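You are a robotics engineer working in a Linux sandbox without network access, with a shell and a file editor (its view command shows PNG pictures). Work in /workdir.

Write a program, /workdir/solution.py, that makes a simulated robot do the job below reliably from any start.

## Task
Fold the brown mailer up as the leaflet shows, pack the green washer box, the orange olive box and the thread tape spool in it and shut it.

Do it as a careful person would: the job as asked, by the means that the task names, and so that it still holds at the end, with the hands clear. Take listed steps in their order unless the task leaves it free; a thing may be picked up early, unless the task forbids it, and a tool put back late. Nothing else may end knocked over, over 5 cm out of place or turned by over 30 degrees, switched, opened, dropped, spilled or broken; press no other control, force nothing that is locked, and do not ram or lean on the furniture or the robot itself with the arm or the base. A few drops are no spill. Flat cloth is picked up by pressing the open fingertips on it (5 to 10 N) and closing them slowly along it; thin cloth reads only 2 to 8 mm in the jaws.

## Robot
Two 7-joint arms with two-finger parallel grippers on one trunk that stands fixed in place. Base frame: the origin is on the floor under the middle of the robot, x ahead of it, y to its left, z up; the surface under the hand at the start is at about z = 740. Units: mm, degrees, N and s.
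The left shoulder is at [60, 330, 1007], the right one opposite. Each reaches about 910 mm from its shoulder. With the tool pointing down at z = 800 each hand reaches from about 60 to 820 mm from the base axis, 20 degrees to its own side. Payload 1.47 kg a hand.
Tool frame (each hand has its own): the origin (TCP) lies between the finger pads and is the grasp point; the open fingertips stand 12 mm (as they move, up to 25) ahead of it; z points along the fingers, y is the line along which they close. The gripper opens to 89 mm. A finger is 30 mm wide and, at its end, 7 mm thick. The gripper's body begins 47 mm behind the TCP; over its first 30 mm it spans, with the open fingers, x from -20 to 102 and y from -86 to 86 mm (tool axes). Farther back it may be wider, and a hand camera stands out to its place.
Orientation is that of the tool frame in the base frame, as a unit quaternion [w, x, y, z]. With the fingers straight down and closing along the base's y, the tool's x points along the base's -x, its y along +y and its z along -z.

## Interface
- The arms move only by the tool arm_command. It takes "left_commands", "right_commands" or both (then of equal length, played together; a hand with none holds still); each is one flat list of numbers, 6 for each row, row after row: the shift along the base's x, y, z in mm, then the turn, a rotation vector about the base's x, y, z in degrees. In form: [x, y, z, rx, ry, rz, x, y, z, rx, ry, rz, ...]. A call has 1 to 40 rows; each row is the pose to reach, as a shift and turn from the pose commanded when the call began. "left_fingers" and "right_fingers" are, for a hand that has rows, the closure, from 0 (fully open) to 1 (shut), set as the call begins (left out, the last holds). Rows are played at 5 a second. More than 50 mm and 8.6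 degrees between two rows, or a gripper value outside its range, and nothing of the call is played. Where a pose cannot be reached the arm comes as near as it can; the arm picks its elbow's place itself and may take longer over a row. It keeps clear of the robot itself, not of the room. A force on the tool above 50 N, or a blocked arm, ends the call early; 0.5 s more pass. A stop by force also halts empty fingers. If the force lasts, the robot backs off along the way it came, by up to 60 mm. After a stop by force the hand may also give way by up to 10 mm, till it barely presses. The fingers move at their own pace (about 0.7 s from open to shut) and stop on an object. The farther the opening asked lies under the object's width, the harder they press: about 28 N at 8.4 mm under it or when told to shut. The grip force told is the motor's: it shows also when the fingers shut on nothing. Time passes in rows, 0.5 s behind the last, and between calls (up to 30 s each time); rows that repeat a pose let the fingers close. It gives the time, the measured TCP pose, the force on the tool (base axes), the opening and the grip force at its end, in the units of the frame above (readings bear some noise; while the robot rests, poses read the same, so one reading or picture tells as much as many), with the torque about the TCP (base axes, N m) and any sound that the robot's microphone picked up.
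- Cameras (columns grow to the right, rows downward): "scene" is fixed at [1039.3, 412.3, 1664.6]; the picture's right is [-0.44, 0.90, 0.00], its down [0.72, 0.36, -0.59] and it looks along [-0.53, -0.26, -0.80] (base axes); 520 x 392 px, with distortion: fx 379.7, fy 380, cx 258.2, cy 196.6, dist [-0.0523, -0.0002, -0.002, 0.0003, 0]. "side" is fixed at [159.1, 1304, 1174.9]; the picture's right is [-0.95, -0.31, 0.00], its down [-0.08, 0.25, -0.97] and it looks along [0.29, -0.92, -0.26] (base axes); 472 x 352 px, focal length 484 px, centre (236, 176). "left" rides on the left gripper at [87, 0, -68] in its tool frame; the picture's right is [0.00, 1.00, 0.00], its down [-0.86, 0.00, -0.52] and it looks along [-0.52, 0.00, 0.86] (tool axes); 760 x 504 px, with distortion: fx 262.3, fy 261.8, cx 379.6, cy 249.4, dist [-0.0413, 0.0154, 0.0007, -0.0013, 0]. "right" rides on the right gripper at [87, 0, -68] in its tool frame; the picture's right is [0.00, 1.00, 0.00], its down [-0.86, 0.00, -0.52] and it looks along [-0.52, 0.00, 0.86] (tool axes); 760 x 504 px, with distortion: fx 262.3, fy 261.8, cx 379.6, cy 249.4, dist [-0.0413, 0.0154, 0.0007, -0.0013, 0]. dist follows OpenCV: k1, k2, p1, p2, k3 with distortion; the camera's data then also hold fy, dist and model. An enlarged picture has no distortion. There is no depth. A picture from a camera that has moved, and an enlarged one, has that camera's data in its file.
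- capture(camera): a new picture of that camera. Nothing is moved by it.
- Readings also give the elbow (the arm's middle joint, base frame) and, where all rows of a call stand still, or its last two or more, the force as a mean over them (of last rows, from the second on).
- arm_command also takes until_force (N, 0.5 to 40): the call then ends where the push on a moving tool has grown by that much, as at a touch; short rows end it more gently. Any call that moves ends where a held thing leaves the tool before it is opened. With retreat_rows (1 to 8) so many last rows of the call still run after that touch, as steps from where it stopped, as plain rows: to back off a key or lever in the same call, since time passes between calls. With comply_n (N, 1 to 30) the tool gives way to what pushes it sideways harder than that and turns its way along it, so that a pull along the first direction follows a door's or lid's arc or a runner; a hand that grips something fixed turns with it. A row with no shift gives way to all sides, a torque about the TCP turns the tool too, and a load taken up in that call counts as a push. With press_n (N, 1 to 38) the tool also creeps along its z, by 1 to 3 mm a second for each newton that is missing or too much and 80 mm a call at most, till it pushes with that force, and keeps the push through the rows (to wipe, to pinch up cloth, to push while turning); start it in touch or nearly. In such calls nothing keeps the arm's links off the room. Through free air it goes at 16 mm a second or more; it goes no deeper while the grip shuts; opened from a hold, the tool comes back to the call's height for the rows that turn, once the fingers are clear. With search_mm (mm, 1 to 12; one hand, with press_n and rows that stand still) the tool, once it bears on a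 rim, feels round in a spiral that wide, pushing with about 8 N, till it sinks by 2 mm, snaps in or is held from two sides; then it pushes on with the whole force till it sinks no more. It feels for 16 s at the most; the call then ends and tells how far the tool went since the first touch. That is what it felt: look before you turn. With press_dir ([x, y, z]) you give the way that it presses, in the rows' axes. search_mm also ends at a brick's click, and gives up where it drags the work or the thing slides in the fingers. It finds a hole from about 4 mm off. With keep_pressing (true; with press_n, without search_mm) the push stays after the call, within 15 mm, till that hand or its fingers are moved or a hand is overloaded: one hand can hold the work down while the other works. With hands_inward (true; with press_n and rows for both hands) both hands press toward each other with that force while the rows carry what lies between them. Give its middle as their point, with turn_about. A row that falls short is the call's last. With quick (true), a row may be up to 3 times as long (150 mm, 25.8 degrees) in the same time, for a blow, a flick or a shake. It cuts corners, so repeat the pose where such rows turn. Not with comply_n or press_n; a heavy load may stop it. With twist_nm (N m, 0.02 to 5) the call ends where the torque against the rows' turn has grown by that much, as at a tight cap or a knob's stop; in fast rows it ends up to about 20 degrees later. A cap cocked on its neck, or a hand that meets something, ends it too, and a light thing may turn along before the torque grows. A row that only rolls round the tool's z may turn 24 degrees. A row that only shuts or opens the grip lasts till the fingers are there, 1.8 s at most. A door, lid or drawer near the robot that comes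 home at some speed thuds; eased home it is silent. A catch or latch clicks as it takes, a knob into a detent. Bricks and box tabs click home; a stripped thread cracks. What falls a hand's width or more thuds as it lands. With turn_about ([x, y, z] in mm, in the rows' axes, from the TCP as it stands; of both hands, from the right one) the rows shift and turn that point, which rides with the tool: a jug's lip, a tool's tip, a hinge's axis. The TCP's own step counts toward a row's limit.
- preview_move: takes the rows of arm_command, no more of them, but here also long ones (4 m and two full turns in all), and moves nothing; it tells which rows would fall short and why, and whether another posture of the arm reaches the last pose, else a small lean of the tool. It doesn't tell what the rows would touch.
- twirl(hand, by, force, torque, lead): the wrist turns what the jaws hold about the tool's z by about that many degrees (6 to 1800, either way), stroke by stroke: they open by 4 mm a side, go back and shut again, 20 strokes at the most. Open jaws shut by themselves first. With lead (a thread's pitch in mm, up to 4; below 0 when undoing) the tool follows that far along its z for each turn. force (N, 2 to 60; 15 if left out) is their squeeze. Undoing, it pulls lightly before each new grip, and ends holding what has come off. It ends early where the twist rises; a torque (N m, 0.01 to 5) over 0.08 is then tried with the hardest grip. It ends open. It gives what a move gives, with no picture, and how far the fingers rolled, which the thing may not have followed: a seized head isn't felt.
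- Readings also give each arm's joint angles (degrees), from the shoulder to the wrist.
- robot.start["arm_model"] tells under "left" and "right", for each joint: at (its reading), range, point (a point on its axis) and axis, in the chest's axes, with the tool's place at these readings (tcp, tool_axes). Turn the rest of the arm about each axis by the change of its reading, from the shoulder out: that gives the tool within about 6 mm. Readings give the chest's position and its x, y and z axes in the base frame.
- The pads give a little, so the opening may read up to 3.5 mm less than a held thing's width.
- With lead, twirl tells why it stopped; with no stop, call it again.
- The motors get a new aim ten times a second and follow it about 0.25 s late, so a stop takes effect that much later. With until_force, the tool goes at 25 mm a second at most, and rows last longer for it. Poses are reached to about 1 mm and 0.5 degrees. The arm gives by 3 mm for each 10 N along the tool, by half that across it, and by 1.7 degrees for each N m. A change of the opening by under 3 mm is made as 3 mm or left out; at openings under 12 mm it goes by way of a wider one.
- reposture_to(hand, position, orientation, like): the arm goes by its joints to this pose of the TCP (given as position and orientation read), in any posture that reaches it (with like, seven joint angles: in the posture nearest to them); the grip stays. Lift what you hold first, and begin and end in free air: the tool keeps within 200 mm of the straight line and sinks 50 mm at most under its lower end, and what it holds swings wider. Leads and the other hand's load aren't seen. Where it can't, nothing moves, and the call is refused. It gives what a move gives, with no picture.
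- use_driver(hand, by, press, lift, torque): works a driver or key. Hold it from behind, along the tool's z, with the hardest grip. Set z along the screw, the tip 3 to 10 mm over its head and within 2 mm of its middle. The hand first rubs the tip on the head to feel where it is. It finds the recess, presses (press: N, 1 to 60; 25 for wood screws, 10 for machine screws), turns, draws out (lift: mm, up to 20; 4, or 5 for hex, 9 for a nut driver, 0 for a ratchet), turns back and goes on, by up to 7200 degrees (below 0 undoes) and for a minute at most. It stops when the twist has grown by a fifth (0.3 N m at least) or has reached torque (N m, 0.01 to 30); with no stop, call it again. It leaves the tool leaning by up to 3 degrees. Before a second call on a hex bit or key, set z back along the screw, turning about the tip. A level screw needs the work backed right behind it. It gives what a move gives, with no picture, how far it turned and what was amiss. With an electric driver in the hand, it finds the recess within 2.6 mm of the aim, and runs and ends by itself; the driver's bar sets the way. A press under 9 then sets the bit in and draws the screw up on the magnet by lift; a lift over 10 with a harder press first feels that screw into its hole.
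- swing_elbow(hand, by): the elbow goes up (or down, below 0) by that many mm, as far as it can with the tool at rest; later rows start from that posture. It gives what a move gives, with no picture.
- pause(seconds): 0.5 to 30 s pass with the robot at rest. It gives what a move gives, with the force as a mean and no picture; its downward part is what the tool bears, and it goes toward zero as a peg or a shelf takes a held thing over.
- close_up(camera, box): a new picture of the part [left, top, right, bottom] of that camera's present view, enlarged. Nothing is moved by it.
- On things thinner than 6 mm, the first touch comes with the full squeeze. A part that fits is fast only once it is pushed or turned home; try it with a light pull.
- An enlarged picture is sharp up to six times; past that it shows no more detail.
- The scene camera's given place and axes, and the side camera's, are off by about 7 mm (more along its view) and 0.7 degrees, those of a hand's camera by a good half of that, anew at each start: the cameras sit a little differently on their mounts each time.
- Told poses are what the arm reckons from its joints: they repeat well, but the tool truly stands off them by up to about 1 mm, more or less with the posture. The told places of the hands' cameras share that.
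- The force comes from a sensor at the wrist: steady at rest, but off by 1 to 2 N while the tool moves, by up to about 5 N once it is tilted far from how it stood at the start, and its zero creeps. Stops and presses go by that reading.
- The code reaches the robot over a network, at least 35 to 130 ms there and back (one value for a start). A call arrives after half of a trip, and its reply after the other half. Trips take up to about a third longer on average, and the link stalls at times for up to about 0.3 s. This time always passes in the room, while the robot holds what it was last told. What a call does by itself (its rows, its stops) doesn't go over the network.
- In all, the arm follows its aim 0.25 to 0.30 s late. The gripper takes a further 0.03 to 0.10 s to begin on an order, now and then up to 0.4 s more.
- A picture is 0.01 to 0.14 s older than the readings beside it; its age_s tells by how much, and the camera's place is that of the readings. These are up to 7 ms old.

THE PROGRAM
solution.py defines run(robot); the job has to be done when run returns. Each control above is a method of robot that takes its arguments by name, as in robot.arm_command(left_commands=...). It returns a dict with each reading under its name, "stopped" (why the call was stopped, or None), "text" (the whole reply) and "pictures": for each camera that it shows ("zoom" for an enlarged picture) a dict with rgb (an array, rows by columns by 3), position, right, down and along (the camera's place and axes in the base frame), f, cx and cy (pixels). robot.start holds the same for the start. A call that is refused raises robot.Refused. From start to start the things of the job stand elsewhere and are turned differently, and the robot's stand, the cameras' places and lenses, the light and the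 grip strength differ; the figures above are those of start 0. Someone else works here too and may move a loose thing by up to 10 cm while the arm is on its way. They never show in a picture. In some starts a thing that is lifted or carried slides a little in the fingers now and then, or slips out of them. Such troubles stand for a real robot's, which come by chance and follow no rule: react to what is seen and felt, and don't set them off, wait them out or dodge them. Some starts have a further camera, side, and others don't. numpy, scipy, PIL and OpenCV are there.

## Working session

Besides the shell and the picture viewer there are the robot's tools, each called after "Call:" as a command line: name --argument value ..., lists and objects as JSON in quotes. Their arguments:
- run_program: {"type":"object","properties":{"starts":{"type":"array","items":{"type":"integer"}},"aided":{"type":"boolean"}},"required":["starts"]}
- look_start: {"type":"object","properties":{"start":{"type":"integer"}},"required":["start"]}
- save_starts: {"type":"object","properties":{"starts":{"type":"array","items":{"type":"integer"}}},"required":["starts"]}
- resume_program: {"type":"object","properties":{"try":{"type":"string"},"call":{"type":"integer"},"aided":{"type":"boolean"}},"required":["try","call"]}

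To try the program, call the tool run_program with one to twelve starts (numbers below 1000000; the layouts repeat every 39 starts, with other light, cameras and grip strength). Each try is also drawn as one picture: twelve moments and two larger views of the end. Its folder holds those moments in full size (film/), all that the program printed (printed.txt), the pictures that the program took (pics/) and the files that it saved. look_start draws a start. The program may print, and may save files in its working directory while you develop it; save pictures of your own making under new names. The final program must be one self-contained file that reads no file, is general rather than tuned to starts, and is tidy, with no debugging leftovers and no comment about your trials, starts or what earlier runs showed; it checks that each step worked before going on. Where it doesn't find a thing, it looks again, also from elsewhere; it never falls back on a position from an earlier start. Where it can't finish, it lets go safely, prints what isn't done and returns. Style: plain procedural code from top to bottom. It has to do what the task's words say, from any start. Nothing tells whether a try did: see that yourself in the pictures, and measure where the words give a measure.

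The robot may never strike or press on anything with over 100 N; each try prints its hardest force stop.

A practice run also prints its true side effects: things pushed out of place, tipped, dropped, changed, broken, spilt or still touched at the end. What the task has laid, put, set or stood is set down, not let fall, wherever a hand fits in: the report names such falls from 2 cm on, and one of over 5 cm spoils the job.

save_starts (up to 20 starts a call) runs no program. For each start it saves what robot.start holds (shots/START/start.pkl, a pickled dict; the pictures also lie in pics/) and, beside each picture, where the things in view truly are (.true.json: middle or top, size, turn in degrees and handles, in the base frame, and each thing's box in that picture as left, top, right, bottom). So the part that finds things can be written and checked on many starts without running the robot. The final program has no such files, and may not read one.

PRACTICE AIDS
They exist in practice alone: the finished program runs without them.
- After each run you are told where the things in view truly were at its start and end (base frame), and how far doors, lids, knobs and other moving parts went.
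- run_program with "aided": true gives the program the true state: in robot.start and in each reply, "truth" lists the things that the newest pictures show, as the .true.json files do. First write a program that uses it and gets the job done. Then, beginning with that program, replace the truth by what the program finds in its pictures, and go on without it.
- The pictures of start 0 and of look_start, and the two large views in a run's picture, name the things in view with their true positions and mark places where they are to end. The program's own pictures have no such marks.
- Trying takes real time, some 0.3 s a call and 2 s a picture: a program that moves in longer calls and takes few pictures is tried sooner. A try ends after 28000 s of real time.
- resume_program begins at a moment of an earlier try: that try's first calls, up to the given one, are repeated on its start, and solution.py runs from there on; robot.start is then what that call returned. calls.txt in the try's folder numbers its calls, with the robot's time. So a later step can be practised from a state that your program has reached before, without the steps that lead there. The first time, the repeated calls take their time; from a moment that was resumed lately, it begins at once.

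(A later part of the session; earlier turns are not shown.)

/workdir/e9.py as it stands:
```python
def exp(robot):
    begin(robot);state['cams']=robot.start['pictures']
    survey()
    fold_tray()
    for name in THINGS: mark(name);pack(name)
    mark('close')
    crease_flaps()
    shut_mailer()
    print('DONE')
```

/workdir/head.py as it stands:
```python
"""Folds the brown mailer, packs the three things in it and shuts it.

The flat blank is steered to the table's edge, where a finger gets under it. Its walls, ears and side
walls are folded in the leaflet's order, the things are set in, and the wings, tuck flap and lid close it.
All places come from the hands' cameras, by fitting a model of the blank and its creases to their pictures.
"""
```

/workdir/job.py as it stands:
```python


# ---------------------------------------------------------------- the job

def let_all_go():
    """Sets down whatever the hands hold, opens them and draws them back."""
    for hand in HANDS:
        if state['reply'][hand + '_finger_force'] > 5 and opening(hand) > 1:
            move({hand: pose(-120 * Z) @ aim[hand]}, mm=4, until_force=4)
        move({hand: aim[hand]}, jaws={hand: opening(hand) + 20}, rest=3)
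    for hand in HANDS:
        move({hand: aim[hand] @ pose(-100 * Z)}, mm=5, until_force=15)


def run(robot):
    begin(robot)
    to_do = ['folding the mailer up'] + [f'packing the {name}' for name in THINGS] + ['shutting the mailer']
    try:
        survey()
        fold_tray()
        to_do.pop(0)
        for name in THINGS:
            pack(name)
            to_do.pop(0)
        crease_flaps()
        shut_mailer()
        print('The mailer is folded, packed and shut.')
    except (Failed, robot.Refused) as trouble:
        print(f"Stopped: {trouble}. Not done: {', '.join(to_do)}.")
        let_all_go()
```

```bash
cd /workdir && ls && wc -l core.py see.py lay.py fold.py job.py head.py dbg.py e9.py e10.py && cat core.py
```

```text
__pycache__
bak
build.py
c1.py
c2.py
core.py
dbg.py
e1.py
e10.py
e2.py
e3.py
e4.py
e5.py
e6.py
e7.py
e8.py
e9.py
ed.py
fake.py
fold.py
geo.py
head.py
job.py
k1.py
k2.py
k3.py
k4.py
k5.py
k6.py
k7.py
k8.py
kin.py
last.sh
lay.py
lib0.py
mem.py
mk.sh
o1
o2
odd.py
p1.py
p2.py
p3.py
p4.py
p5.py
pics
r1.py
r2.py
reach.py
rec.pkl
runs
see.py
shots
solution.py
start0
steps.py
steps2.py
t1.py
t2.py
t3.py
t4.py
t5.py
t6.py
tools_truth.py
v
  285 core.py
  253 see.py
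  270 lay.py
  517 fold.py
   30 job.py
    6 head.py
  134 dbg.py
    9 e9.py
    5 e10.py
 1509 total
import cv2
import numpy as np
from scipy.optimize import least_squares
from scipy.spatial.transform import Rotation

HANDS = ('left', 'right')
SIGN = {'left': -1, 'right': 1}
OTHER = {'left': 'right', 'right': 'left'}
X, Y, Z = np.eye(3)
TABLE = 740.0
CARD = 3.0

# The flat blank, about the middle of its base, x to its right and y toward the lid.
# A crease: the panel it hangs on, its outward direction and its distance from the middle.
CREASES = {'front wall': ('base', -Y, 56.5), 'back wall': ('base', Y, 56.5),
           'lid': ('back wall', Y, 125.6), 'tuck flap': ('lid', Y, 235.0)}
OUTLINES = {'base': [(-93.3, -56.5), (93.3, -56.5), (93.3, 56.5), (-93.3, 56.5)],
            'front wall': [(-90, -125.3), (90, -125.3), (90, -56.5), (-90, -56.5)],
            'back wall': [(-90, 56.5), (90, 56.5), (90, 125.6), (-90, 125.6)],
            'lid': [(-82, 125.6), (82, 125.6), (82, 235), (-82, 235)],
            'tuck flap': [(-76, 235), (76, 235), (76, 286), (65, 297), (-65, 297), (-76, 286)]}
EAR = [(90, 59.6), (137.5, 59.6), (141.5, 63.5), (141.5, 108.4), (117.3, 121.9), (90, 123.6)]
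WING = [(82, 128), (100.8, 133.6), (117, 145.4), (130.8, 160.6), (141, 175), (141, 207.4), (82, 228.4)]
for side, sign in SIGN.items():
    for part, parent, at, outline in (
            ('front ear', 'front wall', 90.0, [(x, -y) for x, y in EAR]),
            ('back ear', 'back wall', 90.0, EAR),
            ('outer wall', 'base', 93.3, [(93.3, -58), (162.4, -58), (162.4, 58), (93.3, 58)]),
            ('wall top', f'{side} outer wall', 162.4, [(162.4, -56), (169.1, -54), (169.1, 54), (162.4, 56)]),
            ('inner wall', f'{side} wall top', 169.1, [(169.1, -54), (237.5, -51), (237.5, 51), (169.1, 54)]),
            ('lid wing', 'lid', 82.0, WING)):
        CREASES[f'{side} {part}'] = parent, sign * X, at
        OUTLINES[f'{side} {part}'] = [(sign * x, y) for x, y in outline]

PIVOT = np.array([0, 55.0, 0])

# The things to pack: their length and width, and which of these the jaws span when packing.
THINGS = {'green washer box': (62, 40), 'orange olive box': (56, 42), 'thread tape spool': (52, 52)}
SPANS = {'green washer box': 62, 'orange olive box': 42, 'thread tape spool': 52}
# Each is lowered at one place of the mailer and set down at the next; the hand leans clear of the lid and tilts clear of the side wall.
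PLACES = {'green washer box': [(12, 27), (12, 32)], 'orange olive box': [(-42, -19), (-44, -14)], 'thread tape spool': [(23, -23), (23, -18)]}
LEANS = {'green washer box': (11, 0), 'orange olive box': (0, 15), 'thread tape spool': (0, -7)}
THING_HEIGHT = 16.0

SHOULDERS = {hand: np.array([60, -330 * sign, 1007.0]) for hand, sign in SIGN.items()}
LINKS = np.array([[0, 0, 0], [0, 0, 0], [0, 0, 293], [52.5, 0, 0], [-77.5, 0, 342.5], [0, 0, 0], [-76, 0, 97], [0, 0, 150]])
LIMITS = np.array([[-175, 175], [-116, 118], [-175, 175], [-3, 181], [-175, 175], [-95, 178], [-175, 175]])

CELL = 3.0
GRID = np.dstack(np.meshgrid(np.arange(150, 1000, CELL), np.arange(-750, 750, CELL), indexing='ij'))
RING = np.uint8(np.abs(np.hypot(*np.mgrid[-7:8, -7:8]) * CELL - 19) < 1.6)

state = {}
things = {}
aim = {}
fold = {}


class Failed(Exception):
    pass


# ---------------------------------------------------------------- geometry

def sin(a):
    return np.sin(np.radians(a))


def cos(a):
    return np.cos(np.radians(a))


def wrap(angle):
    return (angle + 180) % 360 - 180


def heading(v):
    return np.degrees(np.arctan2(v[1], v[0]))


def unit(v):
    return np.asarray(v, float) / np.linalg.norm(v)


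def rot(v):
    return cv2.Rodrigues(np.radians(np.asarray(v, float)))[0]


def rotvec(R):
    return Rotation.from_matrix(R).as_rotvec(degrees=True)


def pose(p, R=np.eye(3)):
    T = np.eye(4)
    T[:3, :3], T[:3, 3] = R, p
    return T


def lying(x, y, yaw, z=TABLE + CARD / 2):
    return pose([x, y, z], rot(Z * yaw))


def place_of(T):
    return np.array([T[0, 3], T[1, 3], heading(T[:3, 0])])


def apply(T, points):
    return np.asarray(points, float) @ T[:3, :3].T + T[:3, 3]


def turn_about(point, v):
    R = rot(v)
    return pose(point - R @ point, R)


def apart(A, B):
    """The distance and the angle between two poses."""
    return np.array([np.linalg.norm(B[:3, 3] - A[:3, 3]), np.linalg.norm(rotvec(B[:3, :3] @ A[:3, :3].T))])


def between(A, B, t):
    return pose(A[:3, 3] + (B[:3, 3] - A[:3, 3]) * t, rot(rotvec(B[:3, :3] @ A[:3, :3].T) * t) @ A[:3, :3])


def panel(name, angles={}, mailer=None):
    """Takes flat-blank coordinates of a panel to the base frame."""
    if name == 'base':
        return state['mailer'] if mailer is None else mailer
    parent, out, at = CREASES[name]
    return panel(parent, angles, mailer) @ turn_about(out * at, np.cross(out, Z) * angles.get(name, fold[name]))


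def tool(point, z, x, ahead=0.0):
    """The tool pose that points along z, its camera toward x, with the point that far ahead of the TCP."""
    z = unit(z)
    x = unit(x - z * (x @ z))
    return pose(np.asarray(point, float) - ahead * z, np.column_stack([x, np.cross(z, x), z]))


def on(name, point, z, x, angles={}, ahead=0.0):
    """A tool pose given in a panel's flat coordinates."""
    return panel(name, angles) @ tool(point, z, x, ahead)


def twist(hand, T):
    """How far a hand that points down has its camera turned from straight away from its shoulder."""
    return SIGN[hand] * wrap(heading(T[:3, 0]) - heading(T[:3, 3] - SHOULDERS[hand]))


def tips(opening):
    """How far the fingertips stand ahead of the TCP."""
    return 12 + 55 * (np.sqrt(1 - (opening / 110 - 0.15) ** 2) - 0.752)


def joints_for(hand, T, elbow=0.0, seeds=None):
    """Joint angles that reach a pose, and their margin to the limits."""
    best = None
    for seed in seeds or [[35, 15, elbow, 100, 0, 65, roll] for roll in (0, 120, -120)]:
        q = np.array(seed, float)
        for _ in range(60):
            p, R, axes, points = SHOULDERS[hand], np.eye(3), [], []
            for i in range(7):
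                p, axis = p + R @ LINKS[i], Y if i % 2 else Z * SIGN[hand]
                axes.append(R @ axis)
                points.append(p)
                R = R @ rot(axis * q[i])
            p = p + R @ LINKS[7]
            error = np.r_[(T[:3, 3] - p) / 300, np.radians(rotvec(T[:3, :3] @ (R * [-1, -1, 1]).T))]
            if np.linalg.norm(error) < 1e-4:
                break
            J = np.hstack([np.cross(axes, p - np.array(points)) / 300, axes]).T
            J[:, 2] = 0
            step = np.degrees(J.T @ np.linalg.solve(J @ J.T + 1e-3 * np.eye(6), error))
            q += step * min(1, 25 / np.abs(step).max())
        q[[0, 4, 6]] = wrap(q[[0, 4, 6]])
        margin = min((q - LIMITS[:, 0]).min(), (LIMITS[:, 1] - q).min()) - 1000 * np.linalg.norm(error)
        if best is None or margin > best[1]:
            best = q, margin
        if margin > 10:
            break
    return best


def within_reach(hand, T):
    """The pose, drawn toward the shoulder if the arm would have to stretch for it."""
    wrist = apply(T, -247 * Z) - SHOULDERS[hand]
    excess = np.linalg.norm(wrist[:2]) - 76 - np.sqrt(610 ** 2 - wrist[2] ** 2)
    return pose(-max(0, excess) * unit(wrist * [1, 1, 0])) @ T


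# ---------------------------------------------------------------- moving

def where(hand):
    w, x, y, z = state['reply'][hand + '_orientation']
    return pose(state['reply'][hand + '_position'], Rotation.from_quat([x, y, z, w]).as_matrix())


def opening(hand):
    return state['reply'][hand + '_opening']


def force(hand):
    reply = state['reply']
    return np.array(reply.get(hand + '_mean force', reply[hand + '_wrist_force']))


def move(paths, mm=40.0, deg=8.0, jaws={}, rest=0, holding=False, **options):
    """Plays the hands' paths together, that fast a row; jaws are openings. Returns why it stopped, if it did."""
    paths = {h: [aim[h]] + (list(p) if isinstance(p, list) else [p]) for h, p in paths.items()}
    rows = {h: [] for h in paths}
    for i in range(1, max(map(len, paths.values()))):
        legs = {h: (p[min(i, len(p)) - 1], p[min(i, len(p) - 1)]) for h, p in paths.items()}
        count = int(np.ceil(max(max(*apart(A, B) / [mm, deg], 1) for A, B in legs.values()) - 1e-6))
        for h, (A, B) in legs.items():
            rows[h] += [between(A, B, (k + 1) / count) for k in range(count)]
    rows = {h: r + r[-1:] * rest for h, r in rows.items()}
    while any(rows.values()):
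        count = min([40] + [k for h, r in rows.items() for k, T in enumerate(r) if apart(aim[h], T)[1] > 165])
        call = {h + '_fingers': float(np.clip(1 - w / 88.8, 0, 1)) for h, w in jaws.items()}
        for h, r in rows.items():
            call[h + '_commands'] = [round(float(v), 3) for T in r[:count]
                                     for v in (*(T[:3, 3] - aim[h][:3, 3]), *rotvec(T[:3, :3] @ aim[h][:3, :3].T))]
        reply = state['reply'] = state['robot'].arm_command(**call, **options)
        why = reply['stopped'] or ('out of reach' if 'out of reach' in reply['text'] else None)
        note(reply)
        state['clicks'] += reply['text'].count('click')
        for h, r in rows.items():
            aim[h] = where(h) if why or 'press_n' in options else r[:count][-1]
        if why and 'left the tool' in why and not holding:
            done = max(0, int(why.split('row ')[1].split()[0]) - 2)
            return move({h: r[done:] for h, r in rows.items()}, **options)
        if why:
            return why
        rows, jaws = {h: r[count:] for h, r in rows.items()}, {}
    return None


def go(paths, **options):
    """A move that has to arrive."""
    why = move(paths, **options)
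    if why:
        raise Failed(f'a move was cut short: {why}')


def set_jaws(hand, width):
    go({hand: aim[hand]}, jaws={hand: width}, rest=3)


def shifted(T, x=0.0, y=0.0, z=0.0):
    """A pose, shifted along the mailer's axes."""
    return pose(state['mailer'][:3, :3] @ [x, y, z]) @ T


def swing_to(hand, T, width=None):
    """Goes by the joints to a pose in free air, in a posture that leaves room for what follows."""
    x, y, z, w = Rotation.from_matrix(T[:3, :3]).as_quat().tolist()
    for elbow in (0, 0, 25, -25):
        q = np.clip(joints_for(hand, T, elbow)[0], LIMITS[:, 0], LIMITS[:, 1])
        try:
            reply = state['robot'].reposture_to(hand=hand, position=T[:3, 3].tolist(), orientation=[w, x, y, z], like=q.tolist())
            break
        except state['robot'].Refused:
            show('REFUSED', hand, True)
            move({hand: pose([0, -70 * SIGN[hand], 35]) @ aim[hand]})
    else:
        raise Failed(f'the {hand} hand found no way to its next place')
    state['reply'] = reply
    note(reply)
    aim[hand] = where(hand) if reply['stopped'] else T
    if reply['stopped']:
        raise Failed(f"a swing was cut short: {reply['stopped']}")
    if width is not None and abs(opening(hand) - width) > 1.5:
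        set_jaws(hand, width)


def swing_both(poses, width):
    for hand in sorted(HANDS, key=lambda h: -apart(poses[h], aim[OTHER[h]])[0]):
        swing_to(hand, poses[hand])
    go(poses, jaws={h: width for h in HANDS}, rest=3)


def begin(robot):
    state.update(robot=robot, reply=robot.start, clicks=0, casts={}, mounts={h: np.zeros(6) for h in HANDS})
    aim.update({h: where(h) for h in HANDS})
    fold.update({name: 0.0 for name in CREASES})
```

```bash
cd /workdir && cat fold.py
```

```text
# ---------------------------------------------------------------- front and back wall

def grips(hand, thickness=CARD):
    """Shuts the jaws and tells whether they hold card of that thickness."""
    set_jaws(hand, 0)
    show('grip', hand)
    return thickness - 2 < opening(hand) < thickness + 4


def take_hold(hand, what, path, width, *free, thickness=CARD):
    """Comes in along a path and grips the card; while the mailer stands loose, the other hand's camera watches it."""
    loose = not 1 < opening(OTHER[hand]) < 14
    for attempt in range(3):
        if loose or attempt:
            look_at_mailer(OTHER[hand] if loose else hand, *free)
        swing_to(hand, path()[0], width)
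        if loose:
            look_at_mailer(OTHER[hand], *free)
        go({hand: path()}, mm=18)
        if grips(hand, thickness):
            return
        set_jaws(hand, width)
        go({hand: path()[::-1]}, mm=18)
    raise Failed(f'the {what} could not be gripped')


def let_go(hand):
    set_jaws(hand, 45)
    go({hand: [shifted(aim[hand], z=75), shifted(aim[hand], x=SIGN[hand] * 150, z=105)]})


def slide_mailer(hand, spot):
    """Slides the mailer over the table with the hand that holds it."""
    go({hand: spot @ np.linalg.inv(state['mailer']) @ aim[hand]}, mm=8, deg=2, rest=1)
    state['mailer'] = spot


def bear_down(hand, newtons):
    """Lowers the fingertips onto the card and leaves them pressing straight down."""
    go({hand: aim[hand]}, rest=2)
    idle = force(hand)
    if not move({hand: shifted(aim[hand], z=-20)}, mm=2, until_force=3):
        raise Failed('the hand found nothing to press on')
    outward = unit((aim[hand][:3, 3] - SHOULDERS[hand]) * [1, 1, 0])
    error = -newtons * Z
    for _ in range(4):
        go({hand: pose(error * [0.25, 0.25, 0.42] + 0.12 * error[2] * outward) @ aim[hand]}, mm=4, rest=2)
        error = force(hand) - idle - newtons * Z
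        if np.linalg.norm(error[:2]) < 2 and abs(error[2]) < 0.2 * newtons:
            break
    show('nulled', hand)
    go({hand: aim[hand]}, rest=1, press_n=newtons, press_dir=[0, 0, -1], keep_pressing=True)


def front_grip(x, camera, angle=90.0, out=0.0):
    return on('front wall', [x, -116.5, 0], Y, camera * X, {'front wall': angle}, out)


def raise_front():
    """While the left hand holds the back wall down, the right one lifts the rest like a book's cover, then lays the base back.

    Returns whether it worked."""
    def book(angle):
        return state['mailer'] @ turn_about([0, 56.5, 0], -X * angle)

    def ramp(angle, depth):
        along = np.array([0, cos(max(60, angle)), -sin(max(60, angle))])
        edge = apply(np.linalg.inv(state['mailer']) @ book(angle), [35, -125.3, -CARD / 2])
        return on('base', edge + np.cross(X, along) * 30, along, -X, ahead=tips(60) - depth)

    def gripped(angle, front):
        return book(angle) @ np.linalg.inv(state['mailer']) @ front_grip(35, -1, front)

    laid, hold = state['mailer'], on('base', [-30, 95, 12], [0, -sin(20), -cos(20)], Y, ahead=tips(60))
    swing_to('left', shifted(hold, z=45), 60)
    go({'left': hold})
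    bear_down('left', 22)
    swing_to('right', shifted(ramp(0, 15), y=-15, z=80), 60)
    if not find_mailer(look('right')) or (apart(laid, state['mailer']) > [12, 4]).any():
        return False
    go({'right': [shifted(ramp(0, 15), y=-12), ramp(0, 15)]}, mm=15)
    for a, b in ((0, 10), (10, 30), (30, 60)):
        go({'right': [ramp(t, 15 + t / 5) for t in np.linspace(a, b, 6)]}, mm=12, rest=1)
    go({'right': gripped(66, 0)}, jaws={'right': 0}, mm=4, rest=3)
    show('gripped')
    if opening('right') < 1:
        go({'right': [ramp(t, 15) for t in np.linspace(60, 0, 9)] + [shifted(ramp(0, 15), y=-25)]}, jaws={'right': 60}, mm=15)
        return False
    go({'right': [gripped(a, 0) for a in np.linspace(66, 90, 5)]}, mm=15)
    go({'right': [gripped(a, 90 - a) for a in np.linspace(90, 50, 6)]}, mm=15)
    go({'left': shifted(aim['left'], z=15)})
    go({'left': [shifted(aim['left'], z=40), shifted(aim['left'], x=-230, z=120)]})
    go({'right': [gripped(a, 90 - a) for a in np.linspace(50, 0, 8)]}, mm=12)
    show('down', 'right')
    fold.update({'front wall': 90, 'back wall': 38})
    return True


def crease_walls():
    """Folds both walls well past upright, so that they spring back to nearly that; the back one is turned by a wing."""
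    def wing(wall, lid, out=0.0, raised=0.0):
        hinge = state['mailer'] @ turn_about([0, -56.5, 0], X * raised) @ np.linalg.inv(state['mailer'])
        return hinge @ on('lid', [-126, 192, 0], [cos(25), -sin(25), 0], -Y, {'back wall': wall, 'lid': lid}, out)

    slide_mailer('right', work_spot(-20, 8))
    go({'right': [front_grip(35, -1, a) for a in np.linspace(90, 138, 6)]}, mm=12, rest=1)
    go({'right': [front_grip(35, -1, a) for a in np.linspace(138, 50, 10)]}, mm=12)
    fold['front wall'] = 50
    look_at_mailer('left', 'back wall')
    take_hold('left', 'wing', lambda: [wing(fold['back wall'], 0, out) for out in (70, 0)], 45, 'back wall')
    now = fold['back wall']
    for a, b in ((now, 90), (90, 120), (120, 148)):
        go({'left': [wing(t, np.interp(t, [100, 148], [0, -20]), 0, np.interp(t, [now, now + 25], [0, 2]))
                     for t in np.linspace(a, b, 6)]}, mm=12, rest=2)
    show('page')
    snap('page')
    go({'left': [wing(t, -6, 0, 1) for t in np.linspace(135, 76, 8)]}, mm=12)
    set_jaws('left', 45)
    go({'left': wing(76, -6, 80), 'right': [front_grip(35, -1, a) for a in np.linspace(50, 77, 4)]}, mm=20)
    slide_mailer('right', work_spot())
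    let_go('right')
    fold.update({'front wall': 72, 'back wall': 62, 'lid': -3})
    look_at_mailer('left', 'front wall', 'back wall', 'lid')
    if min(fold['front wall'], fold['back wall']) < 42:
        raise Failed('the front and back walls do not stay up')


# ---------------------------------------------------------------- ears

def hold_front(hand):
    s = SIGN[hand]
    take_hold(hand, 'front wall', lambda: [front_grip(s * 42, s, min(90, fold['front wall'] + 15), out) for out in (75, 0)],
              60, 'front wall', 'back wall', 'lid')
    go({hand: front_grip(s * 42, s)}, mm=10)
    fold['front wall'] = 90
    if (apart(state['mailer'], work_spot()) > [15, 4]).any():
        slide_mailer(hand, work_spot())
    look_at_mailer(OTHER[hand], 'back wall')


def peg(hand, wall, angle, radius):
    """The pose in which the shut fingers bear an ear to that angle."""
    s, (_, up, at) = SIGN[hand], CREASES[wall + ' wall']
    slope, height, camera, swings = (34, 30, -Y, [-10, -5, 15, 35]) if wall == 'back' else (60, 26, s * X, [-10, 0, 10, 20])
    swing = np.interp(angle, [-25, 0, 60, 160], swings)
    T = tool(np.zeros(3), -cos(slope) * (s * cos(swing) * X - sin(swing) * up) - sin(slope) * Z, camera)
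    lean = np.interp(angle, [-34, 0], [58, 72]) if wall == 'back' else 90
    W = panel(wall + ' wall', {wall + ' wall': lean}, np.eye(4))
    face = W[:3, :3] @ [s * sin(angle), 0, -cos(angle)]
    point = apply(W, np.array([s * (90 + radius * cos(angle)), 0, radius * sin(angle)]) + up * (at + height))
    T[:3, 3] = point + face * (5.5 + np.abs(face @ T[:3, :2]) @ [11, 2]) - T[:3, 2] * (tips(0) - 4)
    T[2, 3] += max(0, 21 - apply(T, [0, 0, tips(0)])[2])
    return state['mailer'] @ T


def fold_ears(hand):
    s = SIGN[hand]
    for wall, top in (('back', 160), ('front', 155)):
        start, last = peg(hand, wall, -34, 41), peg(hand, wall, 70, 36)
        swing_to(hand, shifted(start, x=s * 55, z=70), 0)
        go({hand: [shifted(start, x=s * 45, z=10), start]}, mm=20)
        go({hand: [peg(hand, wall, a, np.interp(a, [30, 90], [40, 34])) for a in np.linspace(-12, top, 15)]}, mm=10, rest=2)
        show('ear', hand)
        go({hand: [peg(hand, wall, a, 34) for a in np.linspace(top, 85, 6)]
            + [last, shifted(last, x=s * 50, z=20), shifted(last, x=s * 70, z=90)]}, mm=15)
        fold[f'{hand} {wall} ear'] = 76


def pinch_ears(hand):
    """Takes both ears of a side together and pushes them down, which stands both walls upright."""
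    def pads(y, z, tilt, out=0.0):
        return on('base', [SIGN[hand] * 90.5, y, z], [0, sin(tilt), -cos(tilt)], -Y, ahead=tips(0) + out)

    take_hold(hand, 'ears', lambda: [pads(15, 31, 30, out) for out in (90, 0)], 40, 'back wall')
    for y, z, tilt in ((6, 13, 15), (-1, 2, 0), (-5, -5, 0), (-7, -9, 0), (-8, -12, 0), (-9, -15, 0)):
        go({hand: shifted(pads(y, z, tilt), x=SIGN[hand] * 2)}, mm=3, deg=4, rest=2)
        tip = apply(np.linalg.inv(state['mailer']) @ where(hand), tips(0) * Z)
        if force(hand)[2] > 35 or tip[2] < 3:
            break
    show('pushed', hand)
    snap('pushed')
    go({hand: pads(tip[1], tip[2] + 1, 0)}, mm=4, rest=2)
    show('settled', hand)
    fold.update({'back wall': 90, f'{hand} back ear': 90, f'{hand} front ear': 90})


def open_lid_wide():
    """Bends the lid back, out of the hands' way."""
    def push(angle):
        point = apply(panel('lid', {'lid': angle}, np.eye(4)), [-45, 218, 2])
        return on('base', point, [0.2, 0.38, -0.9], -Y, ahead=tips(0) - 3.5) @ pose(13 * X)

    clear = shifted(push(20), x=-60, z=100)
    swing_to('left', clear, 0)
    go({'left': push(20)})
    go({'left': [push(a) for a in (0, -25, -47, -25, 0)]}, mm=12)
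    go({'left': [push(20), clear]})
    fold['lid'] = -12


# ---------------------------------------------------------------- side walls

def roll_side(hand):
    """The other hand lifts the mailer to let the open jaws under a side; they roll it up over the ears and squeeze it home."""
    s, holder = SIGN[hand], OTHER[hand]

    def jaws(x, z, slope, width=60):
        inward = np.array([-s * sin(slope), 0, cos(slope)])
        along = np.array([-s * cos(slope), 0, -sin(slope)]) * cos(6) + Y * sin(6)
        return on('base', np.array([s * x, -27, z]) + inward * width / 2, along, Y, ahead=tips(width))

    level, clicks = aim[holder], state['clicks']
    swing_to(hand, jaws(300, 90, 20), 60)
    go({holder: shifted(level, z=116), hand: jaws(300, 30, 20)}, mm=15)
    go({hand: [jaws(270, 22, 20), jaws(232, 22, 20)]}, mm=15)
    go({holder: [shifted(level, z=95), level], hand: [aim[hand], jaws(208, 22, 20)]}, mm=12)
    snap('down')
    for path in ([(165, 22, 20), (142, 32, 20), (125, 52, 20), (96.5, 57, 20)], [(96.5, 56, 40), (96, 53, 55), (96, 47, 68), (96, 42, 90)]):
        go({hand: [jaws(*p) for p in path]}, mm=8, deg=4, rest=2)
        snap('plough')
    for width, z in ((46, 32), (36, 15)):
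        go({hand: jaws(96, z, 90, width)}, jaws={hand: width}, mm=6, rest=1)
    go({hand: jaws(94.8, 15, 90, 9.7)}, jaws={hand: 0}, rest=5)
    snap('squeezed')
    if not 7 < opening(hand) < 13:
        raise Failed('the side wall is not in the jaws')
    for depth in (-2, -7, -7):
        go({hand: jaws(94.8, depth, 90, 9.7)}, mm=3, rest=2)
        show('dragged', hand)
        go({hand: jaws(94.8, 10, 90, 9.7)}, mm=4, rest=1)
        go({hand: jaws(94.8, 9, 90, 9.7)}, jaws={hand: 24}, rest=3)
        if not grips(hand, 9):
            raise Failed('the side wall is not in the jaws')
        if state['clicks'] > clicks:
            break
    else:
        raise Failed(f'the tabs of the {hand} wall do not click home')
    fold.update({f'{hand} {part}': 90 for part in ('outer wall', 'wall top', 'inner wall', 'front ear', 'back ear')})


def seat_walls():
    """Presses both side walls down, so that their tabs sit fully in the slots."""
    def spot(hand, x, height):
        return on('base', [SIGN[hand] * x, -12, 71 + height], -Z, SIGN[hand] * X, ahead=tips(30))

    for attempt in range(3):
        look_at_mailer('right', 'lid')
        swing_both({h: spot(h, 150, 70) for h in HANDS}, 30)
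        go({h: [spot(h, 90, 25), spot(h, 90, 4)] for h in HANDS}, mm=20)
        go({h: aim[h] for h in HANDS}, rest=12, press_n=22)
        show('seated')
        seated = all(abs(where(h)[2, 3] - spot(h, 90, 0)[2, 3]) < 6 for h in HANDS)
        go({h: [shifted(aim[h], z=30), spot(h, 200, 90)] for h in HANDS})
        if seated:
            return
    raise Failed('the side walls do not stand at their height')


def fold_tray():
    for attempt in range(3):
        lay_blank()
        mark('raise')
        if raise_front():
            break
        for hand in HANDS:
            rise(hand)
    else:
        raise Failed('the front wall could not be raised')
    snap('raised')
    crease_walls()
    snap('walls')
    hold_front('right')
    fold_ears('left')
    let_go('right')
    hold_front('left')
    fold_ears('right')
    snap('ears')
    pinch_ears('right')
    let_go('left')
    open_lid_wide()
    snap('pinched')
    roll_side('left')
    snap('left')
    set_jaws('right', 30)
    go({'right': shifted(aim['right'], z=110)})
    roll_side('right')
    go({h: aim[h] for h in HANDS}, jaws={h: 30 for h in HANDS}, rest=3)
    go({h: [shifted(aim[h], z=90), shifted(aim[h], SIGN[h] * 120, -30, 170)] for h in HANDS})
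    snap('right')
    seat_walls()
    snap('tray')


# ---------------------------------------------------------------- packing

def in_tray(x, y, height, width, lean=0.0, tilt=0.0):
    """The pose that holds a thing that high over the mailer's floor."""
    lift = CARD / 2 + 4.5 + 12 * sin(lean) + width / 2 * sin(abs(tilt))
    return on('base', [x, y, lift + height], rot(Y * tilt) @ [0, sin(lean), -cos(lean)], -Y, ahead=tips(width))


def carry(hand, place, turned):
    """Takes the hand on its level to a place and to that twist; returns why it stopped, if it did."""
    start, path = aim[hand], []
    for share in np.linspace(0, 1, 9)[1:]:
        T = pose(share * (place - start[:3, 3]) * [1, 1, 0]) @ start
        turn = SIGN[hand] * (np.interp(share, [0, 1], [twist(hand, start), turned]) - twist(hand, T))
        path.append(turn_about(T[:3, 3], Z * turn) @ T)
    return move({hand: path}, mm=35, holding=True)


def is_inside(name):
    return things[name] is not None and (np.abs(apply(np.linalg.inv(state['mailer']), [*things[name][:2], TABLE])[:2]) < [75, 45]).all()


def put_in(hand, name):
    """Carries a thing low round the mailer's side and sets it down inside; if it slips on the way, its place is unknown."""
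    s, (down, end), (lean, tilt) = SIGN[hand], PLACES[name], LEANS[name]
    low = in_tray(*down, 0, SPANS[name], lean, tilt)
    beside = in_tray(s * 150, -15, 92, SPANS[name], lean)
    x, y, _ = apply(np.linalg.inv(state['mailer']), aim[hand][:3, 3])
    things[name] = None
    for stop in [(s * 280, y, 0)] * int(s * x < 250 and y > 50) + [(s * 280, -20, 0)]:
        if carry(hand, apply(state['mailer'], stop), twist(hand, beside)):
            return
    before = state['mailer']
    look_at_mailer(OTHER[hand], 'lid')
    beside, low = (state['mailer'] @ np.linalg.inv(before) @ T for T in (beside, low))
    if move({hand: [beside, shifted(low, z=92)]}, mm=25, holding=True) or not set_down(hand, low, 8, *np.subtract(end, down)):
        go({hand: [shifted(aim[hand], z=max(0, beside[2, 3] - aim[hand][2, 3])), in_tray(0, 5, 105, 80, 4)]}, mm=25)
        set_jaws(hand, 80)
        things[name] = find_thing(name, look(hand), TABLE + CARD)
        check(name)
    else:
        things[name] = place_of(state['mailer'] @ lying(*end, 0))
        go({hand: shifted(aim[hand], z=92)}, mm=25)


def pack(name):
    for attempt in range(7):
        look_for(name)
        if is_inside(name):
            snap(name[:6], size=130)
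            return
        watcher = OTHER[hand_for(name)]
        rise(watcher)
        swing_to(watcher, viewpoint(watcher), 80)
        if grasp_pose(name, hand_for(name), True) is None:
            put_aside(name, state['mailer'])
        elif hand := pick_up(name, packing=True):
            put_in(hand, name)
    raise Failed(f'the {name} could not be packed')


# ---------------------------------------------------------------- wings, tuck flap and lid

def wall_grip(hand, out=0.0):
    return on('base', [SIGN[hand] * 90, -15, 28], [0, sin(22), -cos(22)], -Y, ahead=tips(9) + out)


def hold_wall(hand):
    def path():
        return [shifted(wall_grip(hand, 110), x=SIGN[hand] * 90), wall_grip(hand, 80), wall_grip(hand)]

    take_hold(hand, 'side wall', path, 34, 'lid', thickness=9)


def let_go_wall(hand):
    set_jaws(hand, 30)
    go({hand: [wall_grip(hand, 70), shifted(wall_grip(hand, 110), x=SIGN[hand] * 90)]}, mm=25)


def crease_tuck(hand):
    """Folds the tuck flap only so far that it still springs against the front wall, which keeps the lid shut."""
    s = SIGN[hand]

    def grip(angle, out=0.0):
        return on('tuck flap', [s * 60, 270, 0], [-s * cos(20), -sin(20), 0], -Y, {'tuck flap': angle}, out)

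    take_hold(hand, 'tuck flap', lambda: [grip(0, 70), grip(0)], 60, 'lid')
    go({hand: [grip(a) for a in np.linspace(0, 112, 12)]}, mm=15, rest=2)
    go({hand: [grip(a) for a in np.linspace(112, 62, 6)]}, mm=15)
    set_jaws(hand, 45)
    go({hand: grip(62, 90)})
    fold['tuck flap'] = 57


def sticks_out(hand):
    """Whether this side's wing is seen from above beside the mailer, where a folded one leaves the table bare."""
    above = on('base', [SIGN[hand] * 82, -10, 280], -Z, -Y)
    go({hand: shifted(aim[hand], z=130)}, mm=48)
    swing_to(hand, above, 80)
    view, = look(hand)
    beside = np.dstack([*np.meshgrid(SIGN[hand] * np.arange(99, 135.0), np.arange(-10, 75.0)), np.full((85, 36), 135)])
    share = np.nanmean(sample(view['card'], project(view, apply(state['mailer'], beside))))
    show(f'sticks {share:.3f}', hand)
    go({hand: shifted(above, x=SIGN[hand] * 110)}, mm=48)
    return share > 0.04


def crease_wing(hand):
    """Sweeps a wing round onto the lid with the open jaws and squeezes it nearly flat, so that it springs back to square."""
    s = SIGN[hand]

    def jaws(x, z, swing, width):
        normal = np.array([s * sin(swing), 0, cos(swing)])
        along = np.array([-s * cos(swing), 0, sin(swing)]) * cos(25) - Y * sin(25)
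        return on('lid', np.array([s * x, 181, z]) - normal * width / 2, along, -Y, ahead=tips(width))

    for attempt in range(3):
        look_at_mailer(hand, 'lid')
        swing_to(hand, shifted(jaws(220, -50, 28, 66), z=50), 66)
        go({hand: [jaws(190, -40, 28, 66), jaws(136, -20, 28, 66)]}, mm=25)
        # The lid gives way till it is just past upright; only there does it resist more than the wing.
        fold['lid'] = max(fold['lid'], 4 + 3 * attempt)
        for path in ([(136, 0, 28), (134, 17, 28), (121, 39, 28), (103, 49, 28)], [(82, 49, 28), (62, 42, 18), (48, 31, 3), (41, 25, 0)]):
            go({hand: [jaws(*p, 66) for p in path]}, mm=10, rest=1)
            snap('sweep', size=150)
        set_jaws(hand, 38)
        if opening(hand) < 42:
            go({hand: jaws(42, 12.5, 0, 14)}, jaws={hand: 14}, mm=3, rest=2)
        show('hem', hand)
        squeezed = opening(hand) < 18
        width = 36 if squeezed else 80
        go({hand: jaws(58, width / 2 + 12, 0, width)}, jaws={hand: width}, mm=6, rest=1)
        go({hand: [jaws(x, width / 2 + z, 0, width) for x, z in ((75, 16), (100, 14), (220, 2))]}, mm=15)
        fold[f'{hand} lid wing'] = 90
        if not sticks_out(hand) and squeezed:
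            return
        fold[f'{hand} lid wing'] = 45
    raise Failed(f'the {hand} wing could not be folded')


def hold_rim(hand):
    s = SIGN[hand]

    def rim(x, z):
        return on('base', [s * x, -8, z], [-s * sin(18), 0, -cos(18)], s * X, ahead=tips(50))

    swing_to(hand, rim(200, 140), 50)
    look_at_mailer(OTHER[hand], 'lid', 'tuck flap')
    go({hand: [rim(111, 94), rim(101, 75)]}, mm=20)
    bear_down(hand, 26)
    show('rim', hand)


def straddle(lid, tuck, width, pitch=None, reach=None):
    """Fingertips either side of the tuck flap's crease; pitch leaves the lid's finger free, reach the flap's."""
    L, F = (panel(name, {'lid': lid, 'tuck flap': tuck}, np.eye(4)) for name in ('lid', 'tuck flap'))
    front = apply(F, [42, 265, -2])
    if pitch is None:
        backs = apply(L, [[42, y, -2] for y in np.arange(160, 235, 0.25)])
        across = unit(backs[np.argmin(np.abs(np.linalg.norm(backs - front, axis=1) - width))] - front)
    else:
        across = np.array([0, cos(pitch), sin(pitch)])
    if reach is not None:
        front = apply(L, [42, 235 - reach, -2]) - across * width
    return on('base', front + across * width / 2, np.cross(across, X), -X, ahead=tips(width) - 1.5)


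def shut_lid(hand):
    """Brings the lid down with the tuck flap pinched in, lets the flap go behind the front wall and presses the lid home."""
    def part(path, **options):
        return move({hand: path}, mm=8, deg=5, rest=1, **options)

    lid, tuck = fold['lid'], fold['tuck flap']
    first = straddle(lid, tuck, 66, max(-20, lid - 48)) if lid < 65 else straddle(lid - 8, 90, 62, 20, 38)
    go({hand: shifted(aim[hand], z=60)})
    swing_to(hand, shifted(first, z=70), 66)
    part([shifted(first, z=35), first] + [straddle(a, tuck + 4, 66, -20) for a in (14, 28) if a > lid])
    if lid < 65:
        part([straddle(max(lid, 30), 68, 40)], jaws={hand: 40})
        path = [(37, 85), (44, 102), (49, 113), (56, 114), (63, 111), (69, 106)]
        stopped = part([straddle(max(lid, a), b, 40) for a, b in path], until_force=18)
        show('tucked')
        snap('tucked', size=150)
        if stopped:
            part([straddle(50, 100, 40)])
            part([straddle(48, 70, 66, 0)], jaws={hand: 66})
            return
        part([straddle(70, 100, 62, 20, 38)], jaws={hand: 62})
    part([straddle(a, 90, 62, 20, 38) for a in (77, 84, 92) if a > lid], until_force=15)
    show('shut')
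    fold.update({'lid': 90, 'tuck flap': 90})


def crease_flaps():
    for hand in HANDS:
        rise(hand)
    hold_wall('right')
    slide_mailer('right', work_spot(0, 7))
    mark('tuck')
    crease_tuck('left')
    crease_wing('left')
    hold_wall('left')
    let_go_wall('right')
    slide_mailer('left', work_spot(-45, -9))
    mark('wing2')
    crease_wing('right')
    let_go_wall('left')
    snap('wings', size=150)


def shut_mailer():
    mark('shut')
    for attempt in range(3):
        hold_rim('left')
        shut_lid('right')
        go({h: shifted(aim[h], y=-5 * (h == 'right'), z=30) for h in HANDS}, mm=10)
        go({'left': shifted(aim['left'], x=-120, z=60), 'right': shifted(aim['right'], z=80)})
        look_at_mailer('right', 'lid')
        snap('end', size=150)
        if fold['lid'] > 80:
            return
    raise Failed('the lid does not stay shut')
```

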